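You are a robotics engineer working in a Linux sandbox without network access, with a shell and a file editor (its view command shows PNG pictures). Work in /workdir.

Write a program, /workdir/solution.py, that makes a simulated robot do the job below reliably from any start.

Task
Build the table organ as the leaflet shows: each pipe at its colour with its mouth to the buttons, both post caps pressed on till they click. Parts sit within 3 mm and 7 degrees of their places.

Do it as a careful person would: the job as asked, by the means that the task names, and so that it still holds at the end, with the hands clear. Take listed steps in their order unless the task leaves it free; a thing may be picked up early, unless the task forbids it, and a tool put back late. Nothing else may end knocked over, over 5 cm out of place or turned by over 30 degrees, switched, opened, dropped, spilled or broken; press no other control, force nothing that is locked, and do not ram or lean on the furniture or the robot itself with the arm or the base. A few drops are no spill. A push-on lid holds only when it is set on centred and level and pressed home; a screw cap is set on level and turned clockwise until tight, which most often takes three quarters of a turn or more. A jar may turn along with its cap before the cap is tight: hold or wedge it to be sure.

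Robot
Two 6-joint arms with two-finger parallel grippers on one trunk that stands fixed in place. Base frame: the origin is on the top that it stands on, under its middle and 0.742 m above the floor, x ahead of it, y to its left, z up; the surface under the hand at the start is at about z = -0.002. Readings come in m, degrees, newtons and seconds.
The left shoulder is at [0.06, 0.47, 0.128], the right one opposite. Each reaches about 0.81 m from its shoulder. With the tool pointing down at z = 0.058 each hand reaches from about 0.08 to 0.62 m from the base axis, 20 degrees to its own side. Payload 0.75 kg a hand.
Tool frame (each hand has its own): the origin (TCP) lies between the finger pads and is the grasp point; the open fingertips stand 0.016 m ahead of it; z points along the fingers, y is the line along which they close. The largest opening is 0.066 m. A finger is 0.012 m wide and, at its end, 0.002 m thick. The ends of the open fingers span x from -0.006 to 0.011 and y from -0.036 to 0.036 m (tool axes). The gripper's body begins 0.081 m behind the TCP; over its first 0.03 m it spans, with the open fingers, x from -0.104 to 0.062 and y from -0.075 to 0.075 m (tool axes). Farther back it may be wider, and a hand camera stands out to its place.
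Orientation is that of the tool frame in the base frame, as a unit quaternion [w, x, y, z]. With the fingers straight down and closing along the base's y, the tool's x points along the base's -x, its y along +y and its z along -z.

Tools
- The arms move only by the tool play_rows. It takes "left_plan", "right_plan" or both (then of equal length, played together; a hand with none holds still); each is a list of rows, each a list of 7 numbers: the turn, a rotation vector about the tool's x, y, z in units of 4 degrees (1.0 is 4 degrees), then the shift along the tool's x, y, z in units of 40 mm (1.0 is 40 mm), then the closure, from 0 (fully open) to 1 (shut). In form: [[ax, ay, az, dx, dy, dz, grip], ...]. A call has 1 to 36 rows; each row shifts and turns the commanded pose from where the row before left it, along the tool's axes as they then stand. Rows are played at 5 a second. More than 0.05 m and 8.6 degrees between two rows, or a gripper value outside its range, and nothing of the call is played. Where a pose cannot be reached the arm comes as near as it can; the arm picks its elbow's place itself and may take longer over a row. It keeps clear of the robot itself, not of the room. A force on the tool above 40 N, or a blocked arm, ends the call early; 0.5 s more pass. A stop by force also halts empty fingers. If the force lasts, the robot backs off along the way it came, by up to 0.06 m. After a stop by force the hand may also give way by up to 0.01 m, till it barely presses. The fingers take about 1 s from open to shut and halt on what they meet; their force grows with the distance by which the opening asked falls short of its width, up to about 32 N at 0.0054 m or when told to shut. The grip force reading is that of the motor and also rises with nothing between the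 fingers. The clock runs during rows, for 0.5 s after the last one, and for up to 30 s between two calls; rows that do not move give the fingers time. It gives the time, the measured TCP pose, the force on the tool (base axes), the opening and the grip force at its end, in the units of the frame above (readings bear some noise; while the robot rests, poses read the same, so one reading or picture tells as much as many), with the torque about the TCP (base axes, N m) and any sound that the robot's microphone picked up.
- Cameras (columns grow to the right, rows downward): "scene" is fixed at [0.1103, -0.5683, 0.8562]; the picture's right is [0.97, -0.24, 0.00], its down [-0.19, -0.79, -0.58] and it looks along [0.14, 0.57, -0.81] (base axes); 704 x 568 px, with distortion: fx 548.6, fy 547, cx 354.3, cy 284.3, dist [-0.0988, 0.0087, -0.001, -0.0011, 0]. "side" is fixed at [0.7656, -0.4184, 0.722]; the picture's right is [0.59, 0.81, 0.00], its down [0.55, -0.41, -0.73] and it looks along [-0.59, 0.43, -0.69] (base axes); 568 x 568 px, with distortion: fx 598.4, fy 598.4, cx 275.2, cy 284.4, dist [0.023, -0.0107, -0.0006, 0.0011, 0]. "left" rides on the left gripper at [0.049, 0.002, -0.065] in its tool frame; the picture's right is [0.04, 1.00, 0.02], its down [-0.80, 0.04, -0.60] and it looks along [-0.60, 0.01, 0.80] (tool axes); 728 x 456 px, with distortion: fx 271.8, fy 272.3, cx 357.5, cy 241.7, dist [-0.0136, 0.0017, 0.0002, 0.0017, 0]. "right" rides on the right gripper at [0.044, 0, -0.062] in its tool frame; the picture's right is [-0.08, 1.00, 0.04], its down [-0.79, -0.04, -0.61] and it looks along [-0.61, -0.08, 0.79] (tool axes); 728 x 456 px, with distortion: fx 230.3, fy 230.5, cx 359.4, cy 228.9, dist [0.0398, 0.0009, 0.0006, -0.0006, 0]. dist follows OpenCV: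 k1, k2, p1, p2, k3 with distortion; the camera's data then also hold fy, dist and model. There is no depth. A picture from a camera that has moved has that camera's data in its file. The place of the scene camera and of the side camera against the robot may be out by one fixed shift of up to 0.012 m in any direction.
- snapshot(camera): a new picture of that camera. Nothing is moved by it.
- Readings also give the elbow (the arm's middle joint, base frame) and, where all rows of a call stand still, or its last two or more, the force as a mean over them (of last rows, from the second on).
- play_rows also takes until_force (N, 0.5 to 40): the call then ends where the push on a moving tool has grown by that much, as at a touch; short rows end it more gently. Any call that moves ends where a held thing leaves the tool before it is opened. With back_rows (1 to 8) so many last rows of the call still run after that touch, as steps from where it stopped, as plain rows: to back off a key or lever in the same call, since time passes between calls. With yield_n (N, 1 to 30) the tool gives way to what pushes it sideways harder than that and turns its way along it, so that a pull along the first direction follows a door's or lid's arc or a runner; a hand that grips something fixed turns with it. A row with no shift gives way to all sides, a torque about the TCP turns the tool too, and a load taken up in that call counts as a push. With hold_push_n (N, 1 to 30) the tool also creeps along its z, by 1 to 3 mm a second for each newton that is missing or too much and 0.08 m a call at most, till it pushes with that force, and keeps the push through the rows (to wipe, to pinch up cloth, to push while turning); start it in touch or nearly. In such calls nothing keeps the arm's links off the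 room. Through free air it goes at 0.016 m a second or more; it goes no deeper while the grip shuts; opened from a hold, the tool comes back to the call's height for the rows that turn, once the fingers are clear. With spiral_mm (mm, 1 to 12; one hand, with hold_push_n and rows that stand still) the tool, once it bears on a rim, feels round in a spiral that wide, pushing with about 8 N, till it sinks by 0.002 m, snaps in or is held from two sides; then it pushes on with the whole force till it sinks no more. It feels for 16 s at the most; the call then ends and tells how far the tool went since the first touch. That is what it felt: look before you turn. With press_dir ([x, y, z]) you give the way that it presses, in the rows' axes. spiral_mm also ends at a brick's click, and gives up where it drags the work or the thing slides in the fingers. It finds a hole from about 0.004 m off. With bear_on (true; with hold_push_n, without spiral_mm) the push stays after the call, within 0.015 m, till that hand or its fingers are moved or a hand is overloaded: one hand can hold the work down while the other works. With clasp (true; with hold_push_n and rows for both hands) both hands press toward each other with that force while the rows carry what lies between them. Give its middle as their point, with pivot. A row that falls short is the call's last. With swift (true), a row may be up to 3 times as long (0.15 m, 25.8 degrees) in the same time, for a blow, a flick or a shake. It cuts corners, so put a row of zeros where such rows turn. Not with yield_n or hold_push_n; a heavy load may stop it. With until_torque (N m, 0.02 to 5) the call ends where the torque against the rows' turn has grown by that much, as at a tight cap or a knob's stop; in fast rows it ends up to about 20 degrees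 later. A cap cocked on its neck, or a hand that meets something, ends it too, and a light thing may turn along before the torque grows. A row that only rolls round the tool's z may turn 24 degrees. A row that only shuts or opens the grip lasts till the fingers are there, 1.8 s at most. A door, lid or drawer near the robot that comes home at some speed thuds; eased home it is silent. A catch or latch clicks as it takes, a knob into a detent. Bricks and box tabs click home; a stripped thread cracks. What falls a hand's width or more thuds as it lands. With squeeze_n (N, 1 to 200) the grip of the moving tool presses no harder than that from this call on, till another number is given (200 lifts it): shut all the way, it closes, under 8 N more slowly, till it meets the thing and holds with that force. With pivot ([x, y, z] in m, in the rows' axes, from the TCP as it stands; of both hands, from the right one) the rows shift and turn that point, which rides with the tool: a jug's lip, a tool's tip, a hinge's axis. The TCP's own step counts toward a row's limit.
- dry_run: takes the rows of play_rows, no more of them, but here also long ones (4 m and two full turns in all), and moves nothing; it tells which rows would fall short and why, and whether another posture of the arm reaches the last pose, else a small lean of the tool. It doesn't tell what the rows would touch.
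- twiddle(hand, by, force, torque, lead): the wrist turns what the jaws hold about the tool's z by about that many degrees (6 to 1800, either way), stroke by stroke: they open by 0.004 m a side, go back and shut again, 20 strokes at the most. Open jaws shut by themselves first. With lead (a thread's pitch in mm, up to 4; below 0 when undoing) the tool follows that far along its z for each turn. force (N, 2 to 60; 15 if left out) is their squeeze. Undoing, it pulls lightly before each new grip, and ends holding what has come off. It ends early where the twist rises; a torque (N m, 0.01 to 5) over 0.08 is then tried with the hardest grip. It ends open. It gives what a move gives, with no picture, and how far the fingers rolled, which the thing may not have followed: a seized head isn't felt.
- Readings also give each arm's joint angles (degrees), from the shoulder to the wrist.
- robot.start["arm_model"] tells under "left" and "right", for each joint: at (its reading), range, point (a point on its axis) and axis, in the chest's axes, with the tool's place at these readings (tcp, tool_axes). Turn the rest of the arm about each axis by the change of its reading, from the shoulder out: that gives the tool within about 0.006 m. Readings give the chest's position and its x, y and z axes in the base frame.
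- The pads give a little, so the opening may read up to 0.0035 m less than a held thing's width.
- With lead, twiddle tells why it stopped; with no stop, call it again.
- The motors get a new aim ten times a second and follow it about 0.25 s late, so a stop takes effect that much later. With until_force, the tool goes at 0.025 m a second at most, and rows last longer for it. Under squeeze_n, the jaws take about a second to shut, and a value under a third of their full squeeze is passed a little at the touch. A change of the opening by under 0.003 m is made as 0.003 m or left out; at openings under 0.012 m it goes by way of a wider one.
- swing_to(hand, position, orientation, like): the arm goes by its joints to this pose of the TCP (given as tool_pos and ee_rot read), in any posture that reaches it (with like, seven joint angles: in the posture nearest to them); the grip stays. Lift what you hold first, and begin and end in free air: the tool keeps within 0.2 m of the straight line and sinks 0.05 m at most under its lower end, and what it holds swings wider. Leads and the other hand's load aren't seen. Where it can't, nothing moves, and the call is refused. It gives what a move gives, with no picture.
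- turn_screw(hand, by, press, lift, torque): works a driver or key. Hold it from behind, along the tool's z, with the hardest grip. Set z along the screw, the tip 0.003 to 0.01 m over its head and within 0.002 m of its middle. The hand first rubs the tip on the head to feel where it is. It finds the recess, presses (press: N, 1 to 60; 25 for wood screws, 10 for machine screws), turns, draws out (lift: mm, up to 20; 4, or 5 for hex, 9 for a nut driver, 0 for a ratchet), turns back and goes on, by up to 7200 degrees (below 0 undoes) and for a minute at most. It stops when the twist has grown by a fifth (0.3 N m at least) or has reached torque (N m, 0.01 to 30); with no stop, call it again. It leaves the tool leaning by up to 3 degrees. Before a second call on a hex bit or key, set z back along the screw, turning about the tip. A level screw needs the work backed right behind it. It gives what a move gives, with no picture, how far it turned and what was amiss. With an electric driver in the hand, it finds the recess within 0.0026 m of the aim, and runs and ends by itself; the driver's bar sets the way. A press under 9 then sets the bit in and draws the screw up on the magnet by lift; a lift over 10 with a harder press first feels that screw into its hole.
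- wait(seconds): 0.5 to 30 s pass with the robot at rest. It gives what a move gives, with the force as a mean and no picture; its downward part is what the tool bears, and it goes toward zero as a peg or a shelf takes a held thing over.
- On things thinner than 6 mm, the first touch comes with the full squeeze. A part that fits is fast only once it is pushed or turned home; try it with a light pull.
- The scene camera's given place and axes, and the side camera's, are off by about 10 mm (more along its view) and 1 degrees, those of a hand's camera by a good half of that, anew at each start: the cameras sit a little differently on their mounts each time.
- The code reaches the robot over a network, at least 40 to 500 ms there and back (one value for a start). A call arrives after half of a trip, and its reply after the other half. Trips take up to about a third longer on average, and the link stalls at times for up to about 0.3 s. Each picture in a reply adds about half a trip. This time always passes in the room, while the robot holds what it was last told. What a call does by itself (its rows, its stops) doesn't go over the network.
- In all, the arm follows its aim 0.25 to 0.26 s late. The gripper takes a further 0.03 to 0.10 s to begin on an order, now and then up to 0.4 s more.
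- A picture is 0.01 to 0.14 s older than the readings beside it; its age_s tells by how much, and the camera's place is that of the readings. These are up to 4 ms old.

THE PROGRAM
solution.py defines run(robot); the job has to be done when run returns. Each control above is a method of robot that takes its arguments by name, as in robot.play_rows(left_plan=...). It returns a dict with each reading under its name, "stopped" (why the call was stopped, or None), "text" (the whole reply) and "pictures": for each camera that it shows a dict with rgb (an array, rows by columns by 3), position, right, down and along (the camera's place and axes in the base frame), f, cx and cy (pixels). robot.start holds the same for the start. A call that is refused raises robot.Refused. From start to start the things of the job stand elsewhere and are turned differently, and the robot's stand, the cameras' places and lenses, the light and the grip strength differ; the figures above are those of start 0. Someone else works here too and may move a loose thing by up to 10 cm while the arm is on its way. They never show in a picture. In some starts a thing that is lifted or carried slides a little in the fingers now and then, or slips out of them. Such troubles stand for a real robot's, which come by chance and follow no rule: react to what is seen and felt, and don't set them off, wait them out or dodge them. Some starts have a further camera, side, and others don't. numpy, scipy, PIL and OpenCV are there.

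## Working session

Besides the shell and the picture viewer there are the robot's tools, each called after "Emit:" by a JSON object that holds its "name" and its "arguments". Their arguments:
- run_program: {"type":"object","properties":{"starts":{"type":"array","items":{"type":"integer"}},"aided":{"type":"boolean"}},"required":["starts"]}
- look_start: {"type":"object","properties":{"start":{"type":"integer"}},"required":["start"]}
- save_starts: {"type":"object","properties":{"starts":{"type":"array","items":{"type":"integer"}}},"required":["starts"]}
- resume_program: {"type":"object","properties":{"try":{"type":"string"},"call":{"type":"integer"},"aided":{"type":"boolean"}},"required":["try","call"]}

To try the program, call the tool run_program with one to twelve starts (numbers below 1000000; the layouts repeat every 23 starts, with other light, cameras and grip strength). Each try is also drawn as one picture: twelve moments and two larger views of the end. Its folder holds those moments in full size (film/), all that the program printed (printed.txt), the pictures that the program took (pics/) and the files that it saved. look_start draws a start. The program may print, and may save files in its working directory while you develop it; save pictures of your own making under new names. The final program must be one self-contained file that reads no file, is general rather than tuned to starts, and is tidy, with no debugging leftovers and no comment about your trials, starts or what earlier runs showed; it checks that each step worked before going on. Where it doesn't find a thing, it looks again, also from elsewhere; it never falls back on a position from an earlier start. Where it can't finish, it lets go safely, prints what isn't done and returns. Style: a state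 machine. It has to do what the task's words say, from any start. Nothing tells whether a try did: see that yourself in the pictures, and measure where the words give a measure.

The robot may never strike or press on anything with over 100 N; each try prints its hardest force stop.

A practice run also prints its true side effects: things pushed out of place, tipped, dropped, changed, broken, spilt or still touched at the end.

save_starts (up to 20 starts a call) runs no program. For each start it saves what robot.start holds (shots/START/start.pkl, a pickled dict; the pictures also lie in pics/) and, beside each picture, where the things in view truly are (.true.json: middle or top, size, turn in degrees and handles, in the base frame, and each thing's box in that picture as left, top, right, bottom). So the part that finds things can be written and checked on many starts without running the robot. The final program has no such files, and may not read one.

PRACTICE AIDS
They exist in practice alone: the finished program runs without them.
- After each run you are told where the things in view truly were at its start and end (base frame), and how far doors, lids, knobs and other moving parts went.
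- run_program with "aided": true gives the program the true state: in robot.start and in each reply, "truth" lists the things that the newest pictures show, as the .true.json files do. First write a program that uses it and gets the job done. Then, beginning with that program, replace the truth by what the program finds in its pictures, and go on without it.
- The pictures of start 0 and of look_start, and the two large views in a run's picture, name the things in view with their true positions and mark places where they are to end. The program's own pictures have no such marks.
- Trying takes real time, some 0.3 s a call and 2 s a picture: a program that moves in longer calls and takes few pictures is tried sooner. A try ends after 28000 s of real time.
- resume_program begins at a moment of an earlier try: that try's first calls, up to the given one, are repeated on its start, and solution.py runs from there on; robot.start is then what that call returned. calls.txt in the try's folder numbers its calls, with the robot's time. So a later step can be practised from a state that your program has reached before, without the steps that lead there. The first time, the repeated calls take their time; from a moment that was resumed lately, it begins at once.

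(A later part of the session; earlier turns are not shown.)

```bash
cd /workdir && cat src/50_view.py; cat build.py
```

```text
# ---------------------------------------------------------------- pictures

class View:
    """A picture of a hand's camera, with the robot's posture at that moment."""

    def __init__(self, arm, picture, scene):
        self.arm, self.scene, self.rgb = arm, scene, np.ascontiguousarray(picture["rgb"], np.uint8)
        self.focal = np.array([picture["f"], picture.get("fy", picture["f"])])
        self.centre = np.array([picture["cx"], picture["cy"]]) - 0.5
        self.distortion = np.array(picture.get("dist", np.zeros(5)), float)
        self.read_joints, self.read_pose = arm.read_joints, camera_pose(picture)
        self.relocate()
        solids = [solid for each in scene.arms for solid in each.solids()]
        self.robot = [solid for solid in solids if Obstacles([solid]).gaps(self.eye[None])[0] > 9]
        self.limbs = Obstacles(self.robot)

    def relocate(self):
        self.pose = self.arm.correction(self.read_joints) @ self.read_pose @ self.arm.mount_fix
        self.eye = self.pose[:3, 3]

    def depth(self, points):
        return (points - self.eye) @ self.pose[:3, 2]

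    def flatten(self, points):
        local = (points - self.eye) @ self.pose[:3, :3]
        return local[..., :2] / np.maximum(local[..., 2:], 2.0)

    def project(self, points):
        flat = self.flatten(points)
        x, y = flat[..., 0], flat[..., 1]
        k1, k2, p1, p2, k3 = self.distortion
        r = np.minimum(x * x + y * y, 4.5)
        gain = 1 + r * (k1 + r * (k2 + r * k3)) + np.clip(2 * (p1 * y + p2 * x), -0.1, 0.1)
        return np.stack([x * gain + p2 * r, y * gain + p1 * r], -1) * self.focal + self.centre

    def rays(self, pixels):
        seen = ((np.array(pixels, float) - self.centre) / self.focal).reshape(-1, 1, 2)
        flat = cv2.undistortPointsIter(seen, np.eye(3), self.distortion, None, None, (3, 30, 1e-8))[:, 0]
        return unit(np.c_[flat, np.ones(len(flat))] @ self.pose[:3, :3].T)

    def on_level(self, pixels, height):
        rays = self.rays(pixels)
        return self.eye + rays * (height - self.eye[2]) / np.minimum(rays[:, 2:], -1e-3)

    def frames(self, pixels, border=3):
        return np.all((pixels > border) & (pixels < np.array(self.rgb.shape[1::-1]) - 1 - border), -1)

    def sample(self, image, pixels):
        """The image's values at these pixels; it may be finer than the picture."""
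        zoom = image.shape[0] / self.rgb.shape[0]
        grid = ((np.clip(pixels, -9, 9999) + 0.5) * zoom - 0.5).astype(np.float32).reshape(len(pixels), -1, 2)
        values = cv2.remap(image, grid, None, cv2.INTER_LINEAR, borderMode=cv2.BORDER_REPLICATE)
        return values.reshape(pixels.shape[:-1] + image.shape[2:]).astype(np.float32)

    @cached_property
    def unmasked(self):
        """One where the picture does not show the robot."""
        mask = np.ones(self.rgb.shape[:2], np.uint8)
        for solid in self.robot:
            points = skin(solid, 5 if norm(solid - self.eye).min() < 100 else 60)
            points = points[self.depth(points) > 4]
            if len(points) > 2:
                cv2.fillConvexPoly(mask, cv2.convexHull(self.project(points).astype(np.int32)), 0)
        return cv2.erode(mask, np.ones((7, 7), np.uint8))

    @cached_property
    def slopes(self):
        """The colours, and their change to the right and downward."""
        image = blurred(self.rgb, 0.7) + 18
        return image, cv2.Sobel(image, -1, 1, 0, scale=1 / 8), cv2.Sobel(image, -1, 0, 1, scale=1 / 8)

    @cached_property
    def grain(self):
        """How strong an edge has to be to stand out."""
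        image, right, _ = self.slopes
        return 0.02 + 2 * np.median(norm(right / image)[self.unmasked > 0])

    @cached_property
    def edge_distances(self):
        """For each of twelve directions, the distance to the next such edge in quarter pixels."""
        image, right, down = self.slopes
        slope = np.sqrt(np.square((right + 1j * down) / blurred(image, 2)).sum(-1)) * (100 / self.grain)
        edges = cv2.Canny(slope.real.astype(np.int16), slope.imag.astype(np.int16), 80, 150, L2gradient=True)
        angles = 2 * np.angle(slope)
        bare = [(edges == 0) | (np.cos(angles - n * np.pi / 6) < 0.75) for n in range(12)]
        return np.array([np.minimum(4 * cv2.distanceTransform(mask.astype(np.uint8), cv2.DIST_L2, 3), 255)
                         for mask in bare], np.uint8)

    def edge_offsets(self, pixels, normals, reach):
        """How far along its normal the edge lies from each pixel; nan where there is none."""
        steps = np.arange(-reach - 1, reach + 1.1, 0.5)
        lines = pixels[:, None] + steps[:, None] * normals[:, None]
        image, right, down = (self.sample(layer, lines) for layer in self.slopes)
        strengths = norm((right * normals[:, None, :1] + down * normals[:, None, 1:]) / image.mean(1, keepdims=True))
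        middle, before, after = strengths[:, 2:-2], strengths[:, :-4], strengths[:, 4:]
        peaks = (middle >= np.maximum(strengths[:, 1:-3], strengths[:, 3:-1])) & (middle > 0.7 * self.grain)
        best = np.arange(len(pixels)), (peaks * np.sqrt(middle) / (1 + (1.5 * steps[2:-2] / reach) ** 2)).argmax(1)
        fine = np.clip((after - before) / np.maximum(4 * middle - 2 * before - 2 * after, 1e-6), -0.5, 0.5)
        return np.where(peaks, steps[2:-2] + fine, np.nan)[best]

    @cached_property
    def colours(self):
        """For each colour of the camera's palette and for brass, how far the picture at half size has it."""
        tints = tint(cv2.resize(blurred(self.rgb, 0.8), None, fx=0.5, fy=0.5))
        palette = {name: np.median(samples, 0) for name, samples in self.arm.palette.items()}
        nearest = np.argmin([np.min([norm(tints - tint(shade)) for shade in shades_of(colour, name in PIPES)], 0)
                             for name, colour in palette.items()], 0)
        masks = {name: nearest == n for n, name in enumerate(palette)}
        return {**masks, "white": whiteness(tints, tint(palette["white"]), tint(palette["wood"]), masks["white"]),
                "brass": brassiness(tints, tint(palette["chest"]), tint(palette["yellow"]))}

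    def mask(self, colour):
        """One where the picture at half size has this colour, leaving out the robot and the chest's strip."""
        mask = np.float32(self.colours[colour])
        strip = carry(self.scene.chest, self.scene.scale * STRIP)
        if (self.depth(strip) > 15).any():
            outline = cv2.convexHull((self.project(strip[self.depth(strip) > 15]) / 2).astype(np.int32))
            cv2.fillConvexPoly(mask, outline, 0)
        return mask * cv2.resize(self.unmasked, mask.shape[::-1])

    def shows(self, points, screens):
        """Which points are in the picture and hidden by neither the screens nor the robot."""
        return (self.frames(self.project(points), 5) & (self.depth(points) > 15)
                & ~screens.hide(self.eye, points, -0.6) & ~self.limbs.hide(self.eye, points, 1.0))

    def plan(self, frame, xs, ys):
        """The picture laid onto the plane of a frame, and where it is valid."""
        grid = np.stack([*np.meshgrid(xs, ys, indexing="ij"), np.zeros((len(xs), len(ys)))], -1)
        pixels = self.project(carry(frame, grid))
        return self.sample(self.rgb, pixels), self.sample(self.unmasked, pixels) * self.frames(pixels)


def blurred(image, sigma):
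    return cv2.GaussianBlur(np.asarray(image, np.float32), (0, 0), sigma)


def tint(colours):
    """Colours in terms that hang little on the strength of the light."""
    return np.log(np.float32(colours) + 12) @ np.float32([(0, 1.25, 0), (0.2, -1.25, -1), (0, 0, 1)])


def shades_of(colour, painted):
    """A colour in light and shade; paint may also be paler than its sample on the strip."""
    return [light * (colour + paler * (colour.mean() - colour))
            for light in (0.95, 0.55) for paler in (0, 0.14)[:1 + painted]]


def whiteness(tints, white, wood, nearest):
    """How far tints are those of white things, which look warmer in the shade, but not as warm as wood."""
    light, red, blue = np.moveaxis(tints - white, -1, 0)
    warmth, limit = 0.6 * light - blue, max(0.135, 0.075 + 0.38 * (wood - white) @ (0.6, 0, -1))
    level = np.maximum(np.clip((limit - warmth) / 0.05, 0, 1), nearest)
    return level * (warmth > -0.1) * (light > -0.23) * (np.abs(red - 0.06) < 0.17)


def brassiness(tints, brown, yellow):
    """How far tints lie on the way from the chest's brown to yellow, and farther so than their surroundings."""
    way = (yellow - brown) * (0, 1, 1)
    gold = (tints - brown) @ way / (way @ way)
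    around = cv2.morphologyEx(blurred(gold, 2), cv2.MORPH_OPEN, np.ones((35, 35)))
    level = np.where(tints[..., 2] < brown[2] + 0.12, np.clip(2.5 * gold + 0.25, 0, 1), gold > 0.3)
    return level * (gold > around + 0.2) * (tints[..., 1] > yellow[1] - 0.1)


def relief(colours, valid, sigma):
    """The fine detail of a plan, free of the light's colour and strength."""
    logs, valid = np.log(colours + 12), valid[..., None]
    level = blurred(logs * valid, sigma) / (blurred(valid, sigma)[..., None] + 1e-4)
    return (logs - level) * valid


def best_match(detail, pattern):
    """Where the middle of a pattern fits a plan's detail best, and how well."""
    products = cv2.matchTemplate(detail, pattern, cv2.TM_CCORR)
    energy = cv2.matchTemplate(detail * detail, (pattern != 0).astype(np.float32), cv2.TM_CCORR)
    own = np.square(pattern).sum()
    scores = products / np.sqrt(own * np.maximum(energy, 0.25 * own))
    corner = np.unravel_index(scores.argmax(), scores.shape)
    return scores[corner], np.array(corner) + (np.array(pattern.shape[:2]) - 1) / 2


def dark_spots(channel, size=25):
    """The middles of the small, compact, dark spots of a picture."""
    grey = blurred(channel, 0.6)
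    around = cv2.morphologyEx(grey, cv2.MORPH_CLOSE, cv2.getStructuringElement(cv2.MORPH_ELLIPSE, (size, size)))
    ratio = grey / (around + 1)
    count, labels, stats, _ = cv2.connectedComponentsWithStats(((ratio < 0.72) & (around > 35)).astype(np.uint8))
    spots = []
    for n in range(1, count):
        left, top, width, height, area = stats[n]
        if 6 < area < size * size and area > 0.45 * width * height and max(width, height) < 3 * min(width, height):
            window = np.s_[top:top + height, left:left + width]
            weights = np.clip(0.72 - ratio[window], 0, 0.15) * (labels[window] == n)
            spots.append((np.mgrid[window] * weights).sum((1, 2))[::-1] / weights.sum())
    return np.array(spots).reshape(-1, 2)
#!/usr/bin/env python3
# usage: build.py [dev files...]  -> solution.py
import sys,glob
src=''.join(open(f).read().rstrip('\n')+'\n\n\n' for f in sorted(glob.glob('/workdir/src/*.py')))
open('/workdir/lib.py','w').write(src.rstrip('\n')+'\n')
for a in sys.argv[1:]:
    src+=(a if '=' in a else open(f'/workdir/dev/{a}.py').read())+'\n\n'
open('/workdir/solution.py','w').write(src.rstrip('\n')+'\n')
compile(src,'solution.py','exec'); print(src.count('\n'),'lines')
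```

```bash
cd /workdir && python3 build.py && tail -5 solution.py && md5sum solution.py && cp solution.py tmp/final_a.py && ls runs | tail -3
```

```text
2455 lines
        print("Not done: " + ", ".join(undone) if undone else "The organ is built.")


def run(robot):
    Builder(robot).work()
8b62c59d2d3dadba76cab9c79d493ce7  solution.py
030_start95
030_start96
030_start97
```

Emit:
{"name": "run_program", "arguments": {"starts": [100,101,102,103,104,105,106,107,108,109,110,111]}}

```text
start 100: the program ran to its end; ended at 1715 s after 891 calls; force stops 0; side effects: none; picture: runs/031_start100/film.png
truly, at the start (base frame, m): pipe rack middle [0.258, 0.084, 0.017], turned 94.0 degrees; red tipped pipe middle [0.464, -0.156, 0.095], turned -86.0 degrees; organ button middle [0.38, 0.305, 0.023], turned 168.0 degrees; orange tipped pipe middle [0.429, 0.4, 0.086], turned -88.0 degrees; organ button middle [0.345, 0.36, 0.023], turned 28.0 degrees; yellow tipped pipe middle [0.436, 0.295, 0.079], turned 94.0 degrees; organ button middle [0.324, 0.393, 0.023], turned 2.0 degrees; green tipped pipe middle [0.426, 0.452, 0.076], turned 94.0 degrees; organ button middle [0.305, 0.515, 0.016], turned 164.0 degrees; teal tipped pipe middle [0.471, -0.26, 0.069], turned 94.0 degrees; organ button middle [0.373, -0.09, 0.023], turned -7.0 degrees; blue tipped pipe middle [0.432, 0.348, 0.064], turned 178.0 degrees; organ button middle [0.425, -0.159, 0.023], turned -154.0 degrees; purple tipped pipe middle [0.468, -0.208, 0.058], turned 94.0 degrees; organ button middle [0.332, -0.211, 0.023], turned -143.0 degrees; white tipped pipe middle [0.461, -0.103, 0.056], turned 94.0 degrees
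truly, at the end (base frame, m): pipe rack middle [0.412, 0.096, 0.105], turned -85.0 degrees; red tipped pipe middle [0.405, 0.192, 0.127], turned -85.0 degrees; organ button middle [0.34, 0.16, 0.051], turned -101.0 degrees; orange tipped pipe middle [0.407, 0.165, 0.118], turned -85.0 degrees; organ button middle [0.343, 0.131, 0.051], turned 158.0 degrees; yellow tipped pipe middle [0.409, 0.137, 0.111], turned -85.0 degrees; organ button middle [0.345, 0.105, 0.051], turned 138.0 degrees; green tipped pipe middle [0.411, 0.11, 0.107], turned -85.0 degrees; organ button middle [0.338, 0.187, 0.051], turned 0.0 degrees; teal tipped pipe middle [0.413, 0.082, 0.1], turned -85.0 degrees; organ button middle [0.353, -0.006, 0.051], turned -51.0 degrees; blue tipped pipe middle [0.416, 0.055, 0.095], turned -86.0 degrees; organ button middle [0.351, 0.022, 0.051], turned -137.0 degrees; purple tipped pipe middle [0.417, 0.027, 0.09], turned -85.0 degrees; organ button middle [0.347, 0.077, 0.051], turned 112.0 degrees; white tipped pipe middle [0.42, 0.0, 0.087], turned -85.0 degrees
The organ is built.

start 101: the program ran to its end; ended at 2072 s after 883 calls; force stops 0; side effects: none; picture: runs/031_start101/film.png
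truly, at the start (base frame, m): pipe rack middle [0.228, 0.002, 0.014], turned 92.0 degrees; red tipped pipe middle [0.42, 0.188, 0.092], turned 90.0 degrees; organ button middle [0.37, 0.226, 0.02], turned -160.0 degrees; orange tipped pipe middle [0.422, -0.267, 0.083], turned 90.0 degrees; organ button middle [0.315, 0.24, 0.02], turned -78.0 degrees; yellow tipped pipe middle [0.42, 0.293, 0.076], turned -84.0 degrees; organ button middle [0.35, 0.323, 0.02], turned 85.0 degrees; green tipped pipe middle [0.42, 0.346, 0.072], turned 90.0 degrees; organ button middle [0.468, 0.418, 0.012], turned -68.0 degrees; teal tipped pipe middle [0.422, -0.319, 0.066], turned 174.0 degrees; organ button middle [0.368, -0.236, 0.02], turned -86.0 degrees; blue tipped pipe middle [0.422, -0.214, 0.061], turned 90.0 degrees; organ button middle [0.294, -0.269, 0.02], turned -165.0 degrees; purple tipped pipe middle [0.422, -0.372, 0.055], turned -6.0 degrees; organ button middle [0.339, -0.329, 0.02], turned -130.0 degrees; white tipped pipe middle [0.42, 0.241, 0.053], turned 6.0 degrees
truly, at the end (base frame, m): pipe rack middle [0.387, -0.014, 0.102], turned 91.0 degrees; red tipped pipe middle [0.386, 0.083, 0.124], turned -90.0 degrees; organ button middle [0.319, 0.055, 0.048], turned -173.0 degrees; orange tipped pipe middle [0.387, 0.055, 0.115], turned -89.0 degrees; organ button middle [0.32, -0.001, 0.048], turned -137.0 degrees; yellow tipped pipe middle [0.387, 0.028, 0.108], turned -89.0 degrees; organ button middle [0.32, 0.027, 0.048], turned -154.0 degrees; green tipped pipe middle [0.387, 0.0, 0.104], turned -89.0 degrees; organ button middle [0.319, 0.083, 0.048], turned -156.0 degrees; teal tipped pipe middle [0.387, -0.028, 0.097], turned -89.0 degrees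; organ button middle [0.321, -0.084, 0.048], turned 140.0 degrees; blue tipped pipe middle [0.387, -0.056, 0.092], turned -89.0 degrees; organ button middle [0.32, -0.029, 0.048], turned -104.0 degrees; purple tipped pipe middle [0.387, -0.084, 0.087], turned -89.0 degrees; organ button middle [0.32, -0.056, 0.048], turned 110.0 degrees; white tipped pipe middle [0.388, -0.111, 0.084], turned -89.0 degrees
Setback: the right arm did not follow
Setback: the red pipe was not seen in its place
The organ is built.

start 102: the program ran to its end; ended at 6408 s after 3524 calls; force stops 0; side effects: organ key2 was dropped, not set down; picture: runs/031_start102/film.png
truly, at the start (base frame, m): pipe rack middle [0.248, -0.045, 0.016], turned 92.0 degrees; red tipped pipe middle [0.447, -0.293, 0.095], turned 93.0 degrees; organ button middle [0.314, 0.154, 0.023], turned 89.0 degrees; orange tipped pipe middle [0.413, 0.265, 0.086], turned 2.0 degrees; organ button middle [0.259, 0.205, 0.023], turned 8.0 degrees; yellow tipped pipe middle [0.416, 0.213, 0.079], turned -175.0 degrees; organ button middle [0.379, 0.246, 0.023], turned -166.0 degrees; green tipped pipe middle [0.419, 0.16, 0.075], turned 88.0 degrees; organ button middle [0.375, 0.325, 0.023], turned -175.0 degrees; teal tipped pipe middle [0.444, -0.241, 0.069], turned 93.0 degrees; organ button middle [0.364, -0.265, 0.023], turned 149.0 degrees; blue tipped pipe middle [0.454, -0.398, 0.063], turned 93.0 degrees; organ button middle [0.342, -0.3, 0.023], turned -114.0 degrees; purple tipped pipe middle [0.41, 0.318, 0.058], turned 9.0 degrees; organ button middle [0.382, -0.298, 0.023], turned 132.0 degrees; white tipped pipe middle [0.45, -0.346, 0.055], turned 99.0 degrees
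truly, at the end (base frame, m): pipe rack middle [0.407, -0.04, 0.104], turned 90.0 degrees; red tipped pipe middle [0.406, 0.057, 0.126], turned -90.0 degrees; organ button middle [0.339, -0.026, 0.05], turned -141.0 degrees; orange tipped pipe middle [0.406, 0.029, 0.118], turned -90.0 degrees; organ button middle [0.499, 0.066, 0.007], turned 108.0 degrees; yellow tipped pipe middle [0.407, 0.002, 0.111], turned -90.0 degrees; organ button middle [0.339, 0.029, 0.05], turned -112.0 degrees; green tipped pipe middle [0.407, -0.026, 0.107], turned -90.0 degrees; organ button middle [0.339, 0.002, 0.05], turned -134.0 degrees; teal tipped pipe middle [0.407, -0.054, 0.1], turned -90.0 degrees; organ button middle [0.34, -0.109, 0.05], turned 56.0 degrees; blue tipped pipe middle [0.407, -0.082, 0.095], turned -90.0 degrees; organ button middle [0.339, 0.057, 0.05], turned -165.0 degrees; purple tipped pipe middle [0.406, -0.11, 0.09], turned -90.0 degrees; organ button middle [0.34, -0.082, 0.05], turned 37.0 degrees; white tipped pipe middle [0.407, -0.137, 0.087], turned -90.0 degrees
Setback: the fingers missed the brass cap
Setback: the brass cap was not seen in its place
Setback: the brass cap could not be made out at its seat
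Setback: the brass cap could not be made out at its seat
Setback: the brass cap did not go in
Setback: the brass cap was not seen in its place
Setback: the brass cap was not seen in its place
Setback: the brass cap was not seen in its place
Setback: the brass cap has left the fingers
Setback: the brass cap was not seen in its place
Setback: the white button was not seen in its place
Setback: the white button was not seen in its place
Setback: the white button was not seen in its place
Setback: the white button was not seen in its place
Setback: the white button cannot be taken where it is
Setback: the white button was not seen in its place
Setback: the white button was not seen in its place
Setback: the white button was not seen in its place
Setback: the white button was not seen in its place
Setback: the white button cannot be taken where it is
Setback: the white button cannot be taken where it is
Setback: the brass cap was not seen in its place
Setback: the brass cap was not seen in its place
Setback: the brass cap was not seen in its place
Setback: the brass cap did not go in
Setback: the brass cap did not go in
Setback: the brass cap did not go in
Setback: the brass cap was not seen in its place
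Setback: the brass cap did not go in
Setback: the brass cap could not be made out at its seat
Setback: the white button cannot be taken where it is
Setback: the white button does not sit as it should
Setback: the white button was not seen in its place
Setback: the white button was not seen in its place
Setback: the white button was not seen in its place
Setback: the white button was not seen in its place
Setback: the white button was not seen in its place
Setback: the white button does not sit as it should
Setback: the white button was not seen in its place
Setback: the white button was not seen in its place
Setback: the white button was not seen in its place
Setback: the white button was not seen in its place
Setback: the white button was not seen in its place
Setback: the white button was not found
Setback: the white button was not found
Setback: the white button was not seen in its place
Setback: the white button was not seen in its place
Not done: left cap, button 8

start 103: the program ran to its end; ended at 1762 s after 850 calls; force stops 0; side effects: none; picture: runs/031_start103/film.png
truly, at the start (base frame, m): pipe rack middle [0.256, -0.026, 0.01], turned -89.0 degrees; red tipped pipe middle [0.443, 0.146, 0.086], turned -8.0 degrees; organ button middle [0.319, 0.15, 0.016], turned -80.0 degrees; orange tipped pipe middle [0.421, -0.399, 0.078], turned -86.0 degrees; organ button middle [0.371, 0.204, 0.016], turned 65.0 degrees; yellow tipped pipe middle [0.425, -0.296, 0.071], turned 88.0 degrees; organ button middle [0.362, 0.263, 0.016], turned 151.0 degrees; green tipped pipe middle [0.449, 0.3, 0.067], turned 90.0 degrees; organ button middle [0.402, 0.316, 0.016], turned -97.0 degrees; teal tipped pipe middle [0.423, -0.348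, 0.061], turned 89.0 degrees; organ button middle [0.354, -0.216, 0.016], turned 25.0 degrees; blue tipped pipe middle [0.447, 0.249, 0.056], turned 175.0 degrees; organ button middle [0.291, -0.287, 0.016], turned 71.0 degrees; purple tipped pipe middle [0.445, 0.197, 0.05], turned 176.0 degrees; organ button middle [0.356, -0.333, 0.016], turned 33.0 degrees; white tipped pipe middle [0.427, -0.245, 0.048], turned 4.0 degrees
truly, at the end (base frame, m): pipe rack middle [0.403, -0.049, 0.096], turned -92.0 degrees; red tipped pipe middle [0.406, 0.045, 0.117], turned -92.0 degrees; organ button middle [0.339, 0.02, 0.043], turned -155.0 degrees; orange tipped pipe middle [0.405, 0.018, 0.109], turned -92.0 degrees; organ button middle [0.339, -0.007, 0.043], turned 173.0 degrees; yellow tipped pipe middle [0.404, -0.009, 0.102], turned -92.0 degrees; organ button middle [0.337, -0.034, 0.043], turned -61.0 degrees; green tipped pipe middle [0.403, -0.036, 0.098], turned -92.0 degrees; organ button middle [0.341, 0.047, 0.043], turned 127.0 degrees; teal tipped pipe middle [0.402, -0.063, 0.092], turned -92.0 degrees; organ button middle [0.335, -0.115, 0.043], turned -5.0 degrees; blue tipped pipe middle [0.401, -0.09, 0.086], turned -91.0 degrees; organ button middle [0.336, -0.061, 0.043], turned 130.0 degrees; purple tipped pipe middle [0.4, -0.117, 0.081], turned -92.0 degrees; organ button middle [0.335, -0.089, 0.043], turned -41.0 degrees; white tipped pipe middle [0.399, -0.144, 0.079], turned -91.0 degrees
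The organ is built.

start 104: the program ran to its end; ended at 1794 s after 908 calls; force stops 0; side effects: none; picture: runs/031_start104/film.png
truly, at the start (base frame, m): pipe rack middle [0.269, 0.016, 0.013], turned 89.0 degrees; red tipped pipe middle [0.459, -0.336, 0.091], turned 88.0 degrees; organ button middle [0.36, 0.22, 0.019], turned 37.0 degrees; orange tipped pipe middle [0.466, 0.376, 0.082], turned 89.0 degrees; organ button middle [0.36, 0.273, 0.019], turned -91.0 degrees; yellow tipped pipe middle [0.46, -0.284, 0.076], turned -96.0 degrees; organ button middle [0.318, 0.344, 0.019], turned -71.0 degrees; green tipped pipe middle [0.465, 0.324, 0.072], turned -96.0 degrees; organ button middle [0.388, 0.408, 0.019], turned 59.0 degrees; teal tipped pipe middle [0.461, -0.18, 0.065], turned 89.0 degrees; organ button middle [0.338, -0.144, 0.019], turned 12.0 degrees; blue tipped pipe middle [0.465, 0.272, 0.06], turned 89.0 degrees; organ button middle [0.356, -0.231, 0.019], turned -54.0 degrees; purple tipped pipe middle [0.464, 0.219, 0.055], turned 89.0 degrees; organ button middle [0.337, -0.284, 0.019], turned -26.0 degrees; white tipped pipe middle [0.46, -0.232, 0.052], turned 174.0 degrees
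truly, at the end (base frame, m): pipe rack middle [0.428, 0.021, 0.101], turned 89.0 degrees; red tipped pipe middle [0.429, 0.117, 0.123], turned -91.0 degrees; organ button middle [0.363, 0.091, 0.047], turned 156.0 degrees; orange tipped pipe middle [0.429, 0.09, 0.114], turned -91.0 degrees; organ button middle [0.362, 0.063, 0.047], turned 60.0 degrees; yellow tipped pipe middle [0.429, 0.062, 0.107], turned -91.0 degrees; organ button middle [0.362, 0.036, 0.047], turned 78.0 degrees; green tipped pipe middle [0.429, 0.034, 0.103], turned -91.0 degrees; organ button middle [0.363, 0.118, 0.047], turned 104.0 degrees; teal tipped pipe middle [0.428, 0.007, 0.096], turned -91.0 degrees; organ button middle [0.36, -0.075, 0.047], turned -4.0 degrees; blue tipped pipe middle [0.427, -0.021, 0.091], turned -91.0 degrees; organ button middle [0.361, -0.019, 0.047], turned 171.0 degrees; purple tipped pipe middle [0.427, -0.048, 0.086], turned -91.0 degrees; organ button middle [0.362, 0.007, 0.047], turned 49.0 degrees; white tipped pipe middle [0.427, -0.076, 0.083], turned -91.0 degrees
Setback: the left arm was stopped: stopped in row 7 (left hand): the held thing left the tool; the commanded pose is now the measured one
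The organ is built.

start 105: the program ran to its end; ended at 2012 s after 899 calls; force stops 0; side effects: none; picture: runs/031_start105/film.png
truly, at the start (base frame, m): pipe rack middle [0.267, 0.023, 0.017], turned 92.0 degrees; red tipped pipe middle [0.45, -0.279, 0.095], turned -89.0 degrees; organ button middle [0.399, 0.198, 0.023], turned 95.0 degrees; orange tipped pipe middle [0.449, -0.226, 0.086], turned -5.0 degrees; organ button middle [0.321, 0.267, 0.023], turned -42.0 degrees; yellow tipped pipe middle [0.45, -0.331, 0.079], turned -83.0 degrees; organ button middle [0.372, 0.282, 0.023], turned 147.0 degrees; green tipped pipe middle [0.445, 0.226, 0.076], turned 91.0 degrees; organ button middle [0.388, 0.405, 0.023], turned -28.0 degrees; teal tipped pipe middle [0.449, -0.174, 0.069], turned -95.0 degrees; organ button middle [0.348, -0.152, 0.023], turned 0.0 degrees; blue tipped pipe middle [0.444, 0.33, 0.064], turned 0.0 degrees; organ button middle [0.373, -0.266, 0.023], turned -31.0 degrees; purple tipped pipe middle [0.444, 0.383, 0.059], turned 4.0 degrees; organ button middle [0.416, -0.31, 0.023], turned -54.0 degrees; white tipped pipe middle [0.445, 0.278, 0.056], turned 180.0 degrees
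truly, at the end (base frame, m): pipe rack middle [0.411, 0.026, 0.105], turned 89.0 degrees; red tipped pipe middle [0.413, 0.122, 0.127], turned -91.0 degrees; organ button middle [0.346, 0.123, 0.051], turned 138.0 degrees; orange tipped pipe middle [0.413, 0.094, 0.118], turned -91.0 degrees; organ button middle [0.345, 0.04, 0.051], turned -102.0 degrees; yellow tipped pipe middle [0.412, 0.067, 0.111], turned -91.0 degrees; organ button middle [0.345, 0.068, 0.051], turned -125.0 degrees; green tipped pipe middle [0.411, 0.04, 0.107], turned -91.0 degrees; organ button middle [0.346, 0.096, 0.051], turned -89.0 degrees; teal tipped pipe middle [0.411, 0.012, 0.1], turned -91.0 degrees; organ button middle [0.344, -0.015, 0.051], turned -76.0 degrees; blue tipped pipe middle [0.411, -0.016, 0.095], turned -91.0 degrees; organ button middle [0.345, 0.013, 0.051], turned 43.0 degrees; purple tipped pipe middle [0.411, -0.043, 0.09], turned -91.0 degrees; organ button middle [0.344, -0.042, 0.051], turned 5.0 degrees; white tipped pipe middle [0.41, -0.071, 0.087], turned -91.0 degrees
The organ is built.

start 106: the program ran to its end; ended at 2104 s after 937 calls; force stops 0; side effects: none; picture: runs/031_start106/film.png
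truly, at the start (base frame, m): pipe rack middle [0.246, 0.002, 0.019], turned 88.0 degrees; red tipped pipe middle [0.409, -0.263, 0.097], turned 85.0 degrees; organ button middle [0.376, 0.196, 0.025], turned -47.0 degrees; orange tipped pipe middle [0.4, -0.368, 0.088], turned 85.0 degrees; organ button middle [0.414, 0.221, 0.025], turned 159.0 degrees; yellow tipped pipe middle [0.464, 0.348, 0.081], turned -1.0 degrees; organ button middle [0.403, 0.274, 0.025], turned -167.0 degrees; green tipped pipe middle [0.405, -0.315, 0.077], turned 85.0 degrees; organ button middle [0.406, 0.369, 0.025], turned -46.0 degrees; teal tipped pipe middle [0.459, 0.295, 0.071], turned 85.0 degrees; organ button middle [0.382, -0.223, 0.025], turned 163.0 degrees; blue tipped pipe middle [0.45, 0.19, 0.065], turned 88.0 degrees; organ button middle [0.325, -0.27, 0.025], turned -174.0 degrees; purple tipped pipe middle [0.414, -0.21, 0.06], turned 178.0 degrees; organ button middle [0.38, -0.279, 0.025], turned 65.0 degrees; white tipped pipe middle [0.455, 0.243, 0.058], turned -89.0 degrees
truly, at the end (base frame, m): pipe rack middle [0.397, -0.006, 0.107], turned 86.0 degrees; red tipped pipe middle [0.404, 0.091, 0.129], turned -94.0 degrees; organ button middle [0.332, 0.04, 0.053], turned 45.0 degrees; orange tipped pipe middle [0.402, 0.063, 0.12], turned -94.0 degrees; organ button middle [0.336, 0.096, 0.053], turned 168.0 degrees; yellow tipped pipe middle [0.4, 0.035, 0.113], turned -94.0 degrees; organ button middle [0.33, 0.013, 0.053], turned 134.0 degrees; green tipped pipe middle [0.398, 0.008, 0.109], turned -94.0 degrees; organ button middle [0.335, 0.068, 0.053], turned -105.0 degrees; teal tipped pipe middle [0.395, -0.02, 0.102], turned -94.0 degrees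; organ button middle [0.325, -0.071, 0.053], turned 166.0 degrees; blue tipped pipe middle [0.393, -0.048, 0.097], turned -94.0 degrees; organ button middle [0.329, -0.015, 0.053], turned -121.0 degrees; purple tipped pipe middle [0.391, -0.075, 0.092], turned -94.0 degrees; organ button middle [0.327, -0.043, 0.053], turned 81.0 degrees; white tipped pipe middle [0.39, -0.102, 0.089], turned -94.0 degrees
The organ is built.

start 107: the program ran to its end; ended at 2148 s after 952 calls; force stops 0; side effects: none; picture: runs/031_start107/film.png
truly, at the start (base frame, m): pipe rack middle [0.252, -0.045, 0.011], turned 86.0 degrees; red tipped pipe middle [0.421, -0.303, 0.087], turned 1.0 degrees; organ button middle [0.369, 0.169, 0.017], turned 57.0 degrees; orange tipped pipe middle [0.415, -0.405, 0.078], turned 86.0 degrees; organ button middle [0.42, 0.214, 0.017], turned -42.0 degrees; yellow tipped pipe middle [0.451, 0.137, 0.072], turned 86.0 degrees; organ button middle [0.356, 0.246, 0.017], turned -94.0 degrees; green tipped pipe middle [0.458, 0.239, 0.068], turned 86.0 degrees; organ button middle [0.318, 0.322, 0.017], turned 37.0 degrees; teal tipped pipe middle [0.418, -0.354, 0.061], turned -2.0 degrees; organ button middle [0.349, -0.245, 0.017], turned 81.0 degrees; blue tipped pipe middle [0.454, 0.188, 0.056], turned 86.0 degrees; organ button middle [0.384, -0.286, 0.017], turned -145.0 degrees; purple tipped pipe middle [0.461, 0.29, 0.051], turned 179.0 degrees; organ button middle [0.36, -0.368, 0.017], turned 23.0 degrees; white tipped pipe middle [0.425, -0.252, 0.049], turned 2.0 degrees
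truly, at the end (base frame, m): pipe rack middle [0.403, -0.059, 0.096], turned 85.0 degrees; red tipped pipe middle [0.411, 0.035, 0.118], turned -95.0 degrees; organ button middle [0.341, -0.013, 0.044], turned 163.0 degrees; orange tipped pipe middle [0.408, 0.008, 0.109], turned -95.0 degrees; organ button middle [0.346, 0.041, 0.044], turned -119.0 degrees; yellow tipped pipe middle [0.406, -0.019, 0.102], turned -95.0 degrees; organ button middle [0.339, -0.04, 0.044], turned 54.0 degrees; green tipped pipe middle [0.403, -0.045, 0.098], turned -95.0 degrees; organ button middle [0.343, 0.014, 0.044], turned -54.0 degrees; teal tipped pipe middle [0.401, -0.073, 0.092], turned -95.0 degrees; organ button middle [0.334, -0.094, 0.044], turned -40.0 degrees; blue tipped pipe middle [0.399, -0.099, 0.087], turned -95.0 degrees; organ button middle [0.332, -0.121, 0.044], turned -102.0 degrees; purple tipped pipe middle [0.397, -0.126, 0.082], turned -95.0 degrees; organ button middle [0.336, -0.067, 0.044], turned 155.0 degrees; white tipped pipe middle [0.395, -0.153, 0.079], turned -95.0 degrees
Setback: the purple pipe has shifted in the fingers
The organ is built.

start 108: the program ran to its end; ended at 1668 s after 914 calls; force stops 0; side effects: none; picture: runs/031_start108/film.png
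truly, at the start (base frame, m): pipe rack middle [0.235, -0.024, 0.013], turned 94.0 degrees; red tipped pipe middle [0.462, -0.262, 0.093], turned -79.0 degrees; organ button middle [0.323, 0.175, 0.019], turned -157.0 degrees; orange tipped pipe middle [0.375, 0.197, 0.084], turned -75.0 degrees; organ button middle [0.237, 0.192, 0.019], turned -112.0 degrees; yellow tipped pipe middle [0.354, 0.303, 0.077], turned -84.0 degrees; organ button middle [0.283, 0.274, 0.019], turned 151.0 degrees; green tipped pipe middle [0.482, -0.368, 0.073], turned 101.0 degrees; organ button middle [0.281, 0.323, 0.019], turned -153.0 degrees; teal tipped pipe middle [0.472, -0.315, 0.066], turned 106.0 degrees; organ button middle [0.346, -0.229, 0.019], turned -47.0 degrees; blue tipped pipe middle [0.344, 0.357, 0.061], turned 101.0 degrees; organ button middle [0.319, -0.262, 0.019], turned 84.0 degrees; purple tipped pipe middle [0.364, 0.25, 0.055], turned 12.0 degrees; organ button middle [0.402, -0.352, 0.019], turned 60.0 degrees; white tipped pipe middle [0.452, -0.209, 0.053], turned 101.0 degrees
truly, at the end (base frame, m): pipe rack middle [0.379, -0.01, 0.103], turned 100.0 degrees; red tipped pipe middle [0.361, 0.088, 0.126], turned -80.0 degrees; organ button middle [0.293, 0.077, 0.048], turned -128.0 degrees; orange tipped pipe middle [0.366, 0.061, 0.117], turned -80.0 degrees; organ button middle [0.309, -0.008, 0.048], turned -124.0 degrees; yellow tipped pipe middle [0.371, 0.033, 0.11], turned -80.0 degrees; organ button middle [0.304, 0.02, 0.048], turned 61.0 degrees; green tipped pipe middle [0.377, 0.005, 0.105], turned -80.0 degrees; organ button middle [0.298, 0.049, 0.048], turned 27.0 degrees; teal tipped pipe middle [0.382, -0.023, 0.099],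 turned -80.0 degrees; organ button middle [0.324, -0.092, 0.048], turned -105.0 degrees; blue tipped pipe middle [0.387, -0.052, 0.093], turned -80.0 degrees; organ button middle [0.314, -0.035, 0.048], turned -21.0 degrees; purple tipped pipe middle [0.391, -0.08, 0.088], turned -80.0 degrees; organ button middle [0.318, -0.064, 0.048], turned -45.0 degrees; white tipped pipe middle [0.397, -0.108, 0.085], turned -78.0 degrees
The organ is built.

start 109: the program ran to its end; ended at 1805 s after 921 calls; force stops 0; side effects: none; picture: runs/031_start109/film.png
truly, at the start (base frame, m): pipe rack middle [0.227, -0.028, 0.014], turned 99.0 degrees; red tipped pipe middle [0.473, -0.311, 0.096], turned 99.0 degrees; organ button middle [0.347, 0.171, 0.021], turned -71.0 degrees; orange tipped pipe middle [0.481, -0.365, 0.086], turned 99.0 degrees; organ button middle [0.311, 0.249, 0.021], turned -31.0 degrees; yellow tipped pipe middle [0.392, 0.209, 0.079], turned -75.0 degrees; organ button middle [0.229, 0.28, 0.021], turned -89.0 degrees; green tipped pipe middle [0.366, 0.371, 0.075], turned -75.0 degrees; organ button middle [0.302, 0.354, 0.021], turned 24.0 degrees; teal tipped pipe middle [0.456, -0.203, 0.068], turned 105.0 degrees; organ button middle [0.43, -0.173, 0.021], turned -134.0 degrees; blue tipped pipe middle [0.464, -0.257, 0.063], turned -177.0 degrees; organ button middle [0.4, -0.239, 0.021], turned 175.0 degrees; purple tipped pipe middle [0.383, 0.263, 0.057], turned 15.0 degrees; organ button middle [0.405, -0.33, 0.021], turned -48.0 degrees; white tipped pipe middle [0.375, 0.317, 0.055], turned 99.0 degrees
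truly, at the end (base frame, m): pipe rack middle [0.387, 0.001, 0.105], turned 98.0 degrees; red tipped pipe middle [0.374, 0.101, 0.128], turned -82.0 degrees; organ button middle [0.305, 0.092, 0.049], turned 48.0 degrees; orange tipped pipe middle [0.378, 0.072, 0.119], turned -82.0 degrees; organ button middle [0.313, 0.034, 0.049], turned 90.0 degrees; yellow tipped pipe middle [0.382, 0.044, 0.112], turned -82.0 degrees; organ button middle [0.317, 0.005, 0.049], turned 76.0 degrees; green tipped pipe middle [0.386, 0.016, 0.108], turned -82.0 degrees; organ button middle [0.309, 0.062, 0.049], turned -157.0 degrees; teal tipped pipe middle [0.39, -0.013, 0.101], turned -82.0 degrees; organ button middle [0.332, -0.108, 0.049], turned 179.0 degrees; blue tipped pipe middle [0.394, -0.042, 0.096], turned -82.0 degrees; organ button middle [0.325, -0.052, 0.049], turned 55.0 degrees; purple tipped pipe middle [0.398, -0.071, 0.09], turned -82.0 degrees; organ button middle [0.321, -0.023, 0.049], turned 11.0 degrees; white tipped pipe middle [0.401, -0.099, 0.087], turned -82.0 degrees
Setback: the brass cap was not seen in its place
Setback: the right arm was stopped: stopped in row 5 (right hand): the held thing left the tool; the commanded pose is now the measured one
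The organ is built.

start 110: the program ran to its end; ended at 1832 s after 898 calls; force stops 0; side effects: none; picture: runs/031_start110/film.png
truly, at the start (base frame, m): pipe rack middle [0.237, -0.029, 0.013], turned 92.0 degrees; red tipped pipe middle [0.43, -0.218, 0.09], turned -82.0 degrees; organ button middle [0.356, 0.173, 0.019], turned -8.0 degrees; orange tipped pipe middle [0.416, 0.174, 0.081], turned -90.0 degrees; organ button middle [0.29, 0.224, 0.019], turned -66.0 degrees; yellow tipped pipe middle [0.432, -0.269, 0.074], turned 92.0 degrees; organ button middle [0.357, 0.246, 0.019], turned 112.0 degrees; green tipped pipe middle [0.435, -0.371, 0.07], turned 92.0 degrees; organ button middle [0.336, 0.341, 0.019], turned -87.0 degrees; teal tipped pipe middle [0.412, 0.276, 0.064], turned 94.0 degrees; organ button middle [0.327, -0.221, 0.019], turned 152.0 degrees; blue tipped pipe middle [0.411, 0.328, 0.059], turned 93.0 degrees; organ button middle [0.392, -0.246, 0.019], turned 178.0 degrees; purple tipped pipe middle [0.414, 0.225, 0.054], turned 92.0 degrees; organ button middle [0.313, -0.316, 0.019], turned 32.0 degrees; white tipped pipe middle [0.434, -0.32, 0.051], turned 92.0 degrees
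truly, at the end (base frame, m): pipe rack middle [0.384, -0.027, 0.099], turned 91.0 degrees; red tipped pipe middle [0.383, 0.067, 0.12], turned -89.0 degrees; organ button middle [0.317, 0.067, 0.046], turned -83.0 degrees; orange tipped pipe middle [0.383, 0.041, 0.112], turned -89.0 degrees; organ button middle [0.319, -0.015, 0.046], turned 83.0 degrees; yellow tipped pipe middle [0.384, 0.014, 0.105], turned -89.0 degrees; organ button middle [0.318, 0.012, 0.046], turned 17.0 degrees; green tipped pipe middle [0.384, -0.013, 0.101], turned -89.0 degrees; organ button middle [0.318, 0.04, 0.046], turned 2.0 degrees; teal tipped pipe middle [0.384, -0.04, 0.095], turned -89.0 degrees; organ button middle [0.32, -0.096, 0.046], turned 122.0 degrees; blue tipped pipe middle [0.384, -0.067, 0.09], turned -89.0 degrees; organ button middle [0.32, -0.123, 0.046], turned -152.0 degrees; purple tipped pipe middle [0.384, -0.094, 0.084], turned -89.0 degrees; organ button middle [0.319, -0.042, 0.046], turned -88.0 degrees; white tipped pipe middle [0.385, -0.121, 0.082], turned -89.0 degrees
Setback: the right arm was stopped: stopped in row 6 (right hand): the held thing left the tool; the commanded pose is now the measured one
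The organ is built.

start 111: the program ran to its end; ended at 1774 s after 933 calls; force stops 0; side effects: none; picture: runs/031_start111/film.png
truly, at the start (base frame, m): pipe rack middle [0.275, 0.018, 0.01], turned 83.0 degrees; red tipped pipe middle [0.445, -0.216, 0.087], turned 84.0 degrees; organ button middle [0.44, 0.194, 0.016], turned -29.0 degrees; orange tipped pipe middle [0.435, -0.321, 0.079], turned -90.0 degrees; organ button middle [0.413, 0.235, 0.016], turned -150.0 degrees; yellow tipped pipe middle [0.43, -0.373, 0.072], turned -90.0 degrees; organ button middle [0.344, 0.283, 0.016], turned 96.0 degrees; green tipped pipe middle [0.49, 0.233, 0.068], turned -9.0 degrees; organ button middle [0.407, 0.424, 0.008], turned -144.0 degrees; teal tipped pipe middle [0.501, 0.337, 0.061], turned 84.0 degrees; organ button middle [0.341, -0.206, 0.016], turned 76.0 degrees; blue tipped pipe middle [0.44, -0.269, 0.056], turned 88.0 degrees; organ button middle [0.383, -0.265, 0.016], turned -122.0 degrees; purple tipped pipe middle [0.485, 0.181, 0.051], turned 84.0 degrees; organ button middle [0.364, -0.316, 0.016], turned -50.0 degrees; white tipped pipe middle [0.496, 0.285, 0.048], turned 84.0 degrees
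truly, at the end (base frame, m): pipe rack middle [0.43, -0.016, 0.097], turned 84.0 degrees; red tipped pipe middle [0.44, 0.081, 0.119], turned -96.0 degrees; organ button middle [0.371, 0.06, 0.043], turned -30.0 degrees; orange tipped pipe middle [0.437, 0.053, 0.11], turned -96.0 degrees; organ button middle [0.368, 0.033, 0.043], turned -61.0 degrees; yellow tipped pipe middle [0.435, 0.026, 0.103], turned -96.0 degrees; organ button middle [0.366, 0.005, 0.043], turned 52.0 degrees; green tipped pipe middle [0.432, -0.002, 0.099], turned -96.0 degrees; organ button middle [0.374, 0.087, 0.043], turned 52.0 degrees; teal tipped pipe middle [0.429, -0.029, 0.093], turned -96.0 degrees; organ button middle [0.36, -0.05, 0.043], turned -29.0 degrees; blue tipped pipe middle [0.426, -0.057, 0.087], turned -96.0 degrees; organ button middle [0.357, -0.077, 0.043], turned -77.0 degrees; purple tipped pipe middle [0.422, -0.084, 0.082], turned -96.0 degrees; organ button middle [0.362, -0.023, 0.043], turned 40.0 degrees; white tipped pipe middle [0.42, -0.112, 0.08], turned -96.0 degrees
The organ is built.
```

View /workdir/runs/031_start102/film.png

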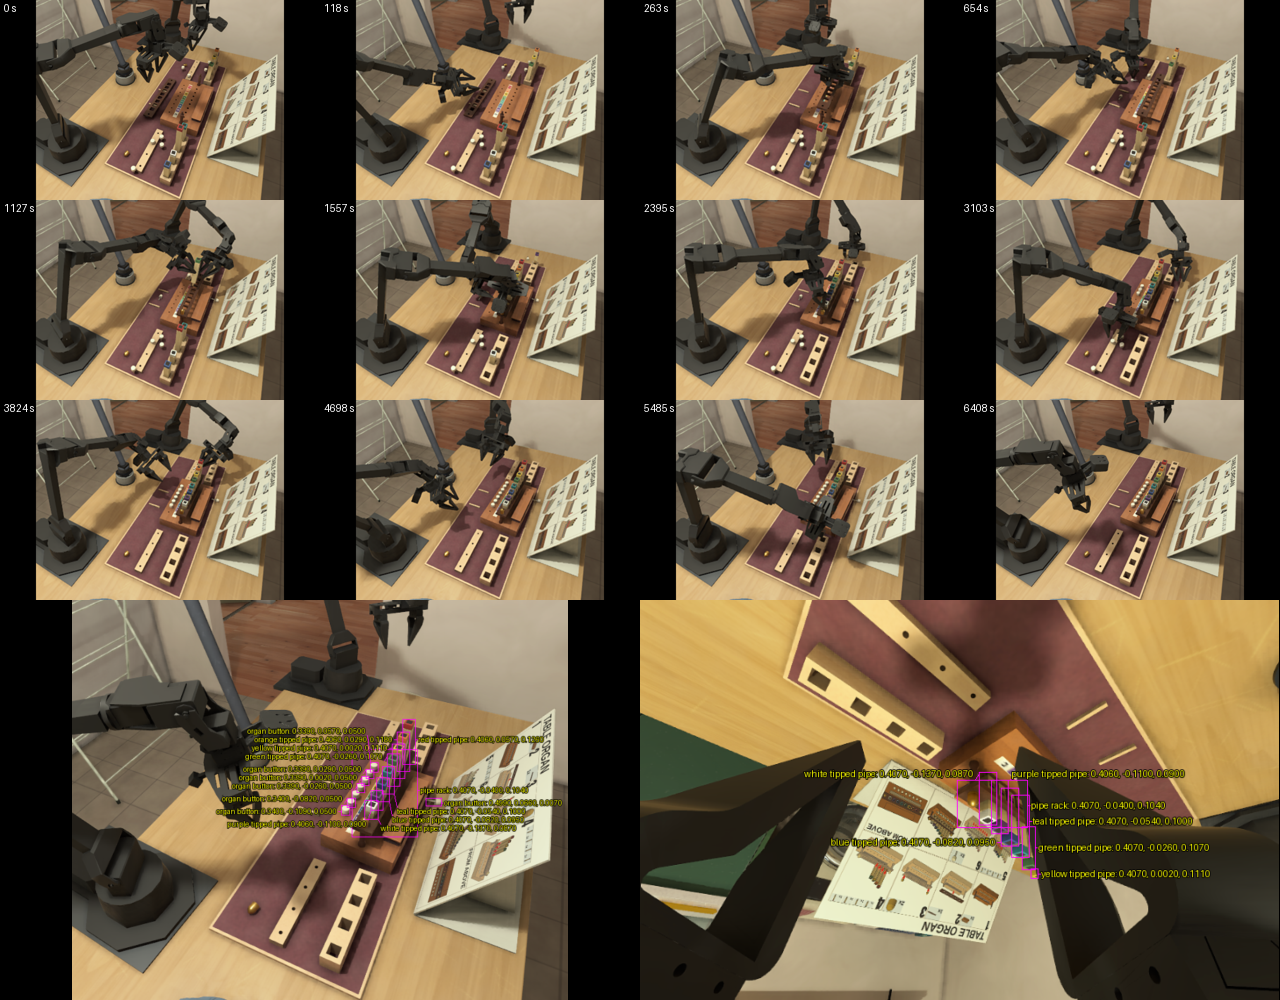

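```bash
cd /workdir; ls runs/031_start102; ls runs/031_start102/pics | wc -l; ls runs/031_start102/pics | head -150 | grep png | tr '\n' ' '; head -5 runs/031_start102/calls.txt | cut -c1-300; cat dev/rec.py dev/vf.py
```

```text
calls.txt
film
film.png
pics
printed.txt
solution.py
2134
000_left.png 000_right.png 000_scene.png 000_side.png 002_left.png 003_right.png 011_left.png 015_left.png 019_left.png 023_left.png 027_left.png 033_left.png 037_left.png 040_left.png 044_left.png 048_left.png 052_left.png 056_left.png 062_right.png 066_right.png 070_right.png 074_right.png 079_right.png 084_right.png 088_right.png 091_right.png 095_right.png 099_right.png 1005_right.png 1006_left.png 1009_left.png 1010_right.png 1014_left.png 1021_right.png 1025_left.png 1028_left.png 102_right.png 1033_left.png 1036_left.png 1039_left.png 1043_left.png 1047_right.png 1051_left.png 1054_left.png 1057_left.png 1060_left.png 1063_right.png 1067_right.png 106_right.png 1070_right.png 1074_left.png 1079_right.png 1083_left.png 1086_left.png 1089_left.png 1092_left.png 1095_left.png 1098_left.png 109_right.png 1101_left.png 1104_left.png 1107_left.png 1110_left.png 1113_left.png 1116_left.png 1119_left.png 1125_left.png 1128_left.png 1131_left.png 1134_left.png 1138_left.png 113_right.png 1144_left.png 1147_left.png 1150_right.png 1 1.6 s wait
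2 1.7 s snapshot
3 1.8 s snapshot
4 2.6 s swing_to
5 5.2 s play_rows
import pickle, traceback, time, sys
LOG=[]
def log(*a):
    s=' '.join(np.array2string(x,precision=2,suppress_small=True,max_line_width=250) if isinstance(x,np.ndarray) else ('%.2f'%x if isinstance(x,(float,np.floating)) else str(x)) for x in a)
    s='%4d %6.1f p%-3d %s'%(Rec.n,Rec.t,Rec.pics,s)
    with open('log.txt','a') as f: f.write(s+'\n')
class Rec:
    n=0; t=0.0; pics=0; truth=None
    def __init__(s,robot):
        s.robot=robot; s.start=robot.start; s.Refused=robot.Refused; s.f=None if type(robot).__name__ in ('Replay','Mock') else open('calls.pkl','wb'); s.dump(('start',{},robot.start)); Rec.truth=robot.start.get('truth')
    def dump(s,e):
        if s.f is None: return
        r=e[2]
        if isinstance(r,dict) and r.get('pictures'):
            r=dict(r); r['pictures']={k:dict(p,rgb=None,png=cv2.imencode('.png',np.asarray(p['rgb']))[1].tobytes()) for k,p in r['pictures'].items()}
        pickle.dump((e[0],e[1],r),s.f); s.f.flush()
    def __getattr__(s,name):
        def call(**k):
            Rec.n+=1
            if Rec.t>globals().get('TMAX',1e9): raise RuntimeError('time up')
            try: r=getattr(s.robot,name)(**k)
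            except s.Refused as e:
                s.dump((name,k,str(e))); log('REFUSED',name,e); raise
            s.dump((name,k,r)); Rec.t=r.get('time_s') or Rec.t; Rec.pics+=name=='snapshot'; Rec.truth=r.get('truth') or Rec.truth
            if r.get('stopped'): log('STOPPED',name,r['stopped'])
            extra=[l for l in r['text'].split('\n') if not l.startswith(('left','right','chest','time_s'))]
            if extra and name!='snapshot': log('TEXT',name,' | '.join(extra)[:300])
            return r
        return call
def run(robot):
    t=time.process_time()
    try: main(Rec(robot))
    except Exception: log(traceback.format_exc()); print(traceback.format_exc()[-300:])
    log('cpu',time.process_time()-t)
# vf.py run cols size pics...   (pic or pic:half or pic:f for full)
from tools import *
def loadall(f):
    f=open(f,'rb'); out=[]
    try:
        while 1: out.append(pickle.load(f))
    except Exception: return out
def openrun(run):
    r=Run(run); S=loadall(f'/workdir/runs/{run}/states.pkl'); r.S=S; r.F=loadall(f'/workdir/runs/{run}/fits.pkl')
    if S:
        d=S[0]; sc=r.c.scene; sc.chest,sc.scale=d['chest'],d['scale']
        for a,e in zip(r.c.arms,d['arms']): a.__dict__.update(e)
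    return r
if __name__=='__main__':
    r=openrun(sys.argv[1]); cols,size=int(sys.argv[2]),int(sys.argv[3]); sc=r.c.scene
    shapes={p.name:p.shape for p in kit_parts(sc.scale)}; shapes['chest chest']=shapes['brown chest']=chest_shape(sc.scale); ims=[];lab=[]
    for a in sys.argv[4:]:
        p,_,h=a.partition(':'); p=int(p); v=r.view(p); last={}
        for f in r.F:
            if f[2]==p: last[f[1]]=f
        items=[(shapes[f[1]],f[3],Obstacles(f[5])) for f in last.values() if f[3] is not None]
        if h=='f' or not items: ims.append(draw(v,items,364,size,np.array([364,228]))[int(size*.18):int(size*.82)])
        else: ims.append(draw(v,items[::-1],float(h) if h else None,size))
        lab.append('%d%s '%(p,v.arm.side[0])+' '.join('%.2f'%f[4] for f in last.values()))
    mont(ims,'/workdir/tmp/m.png',cols,None,lab)
```

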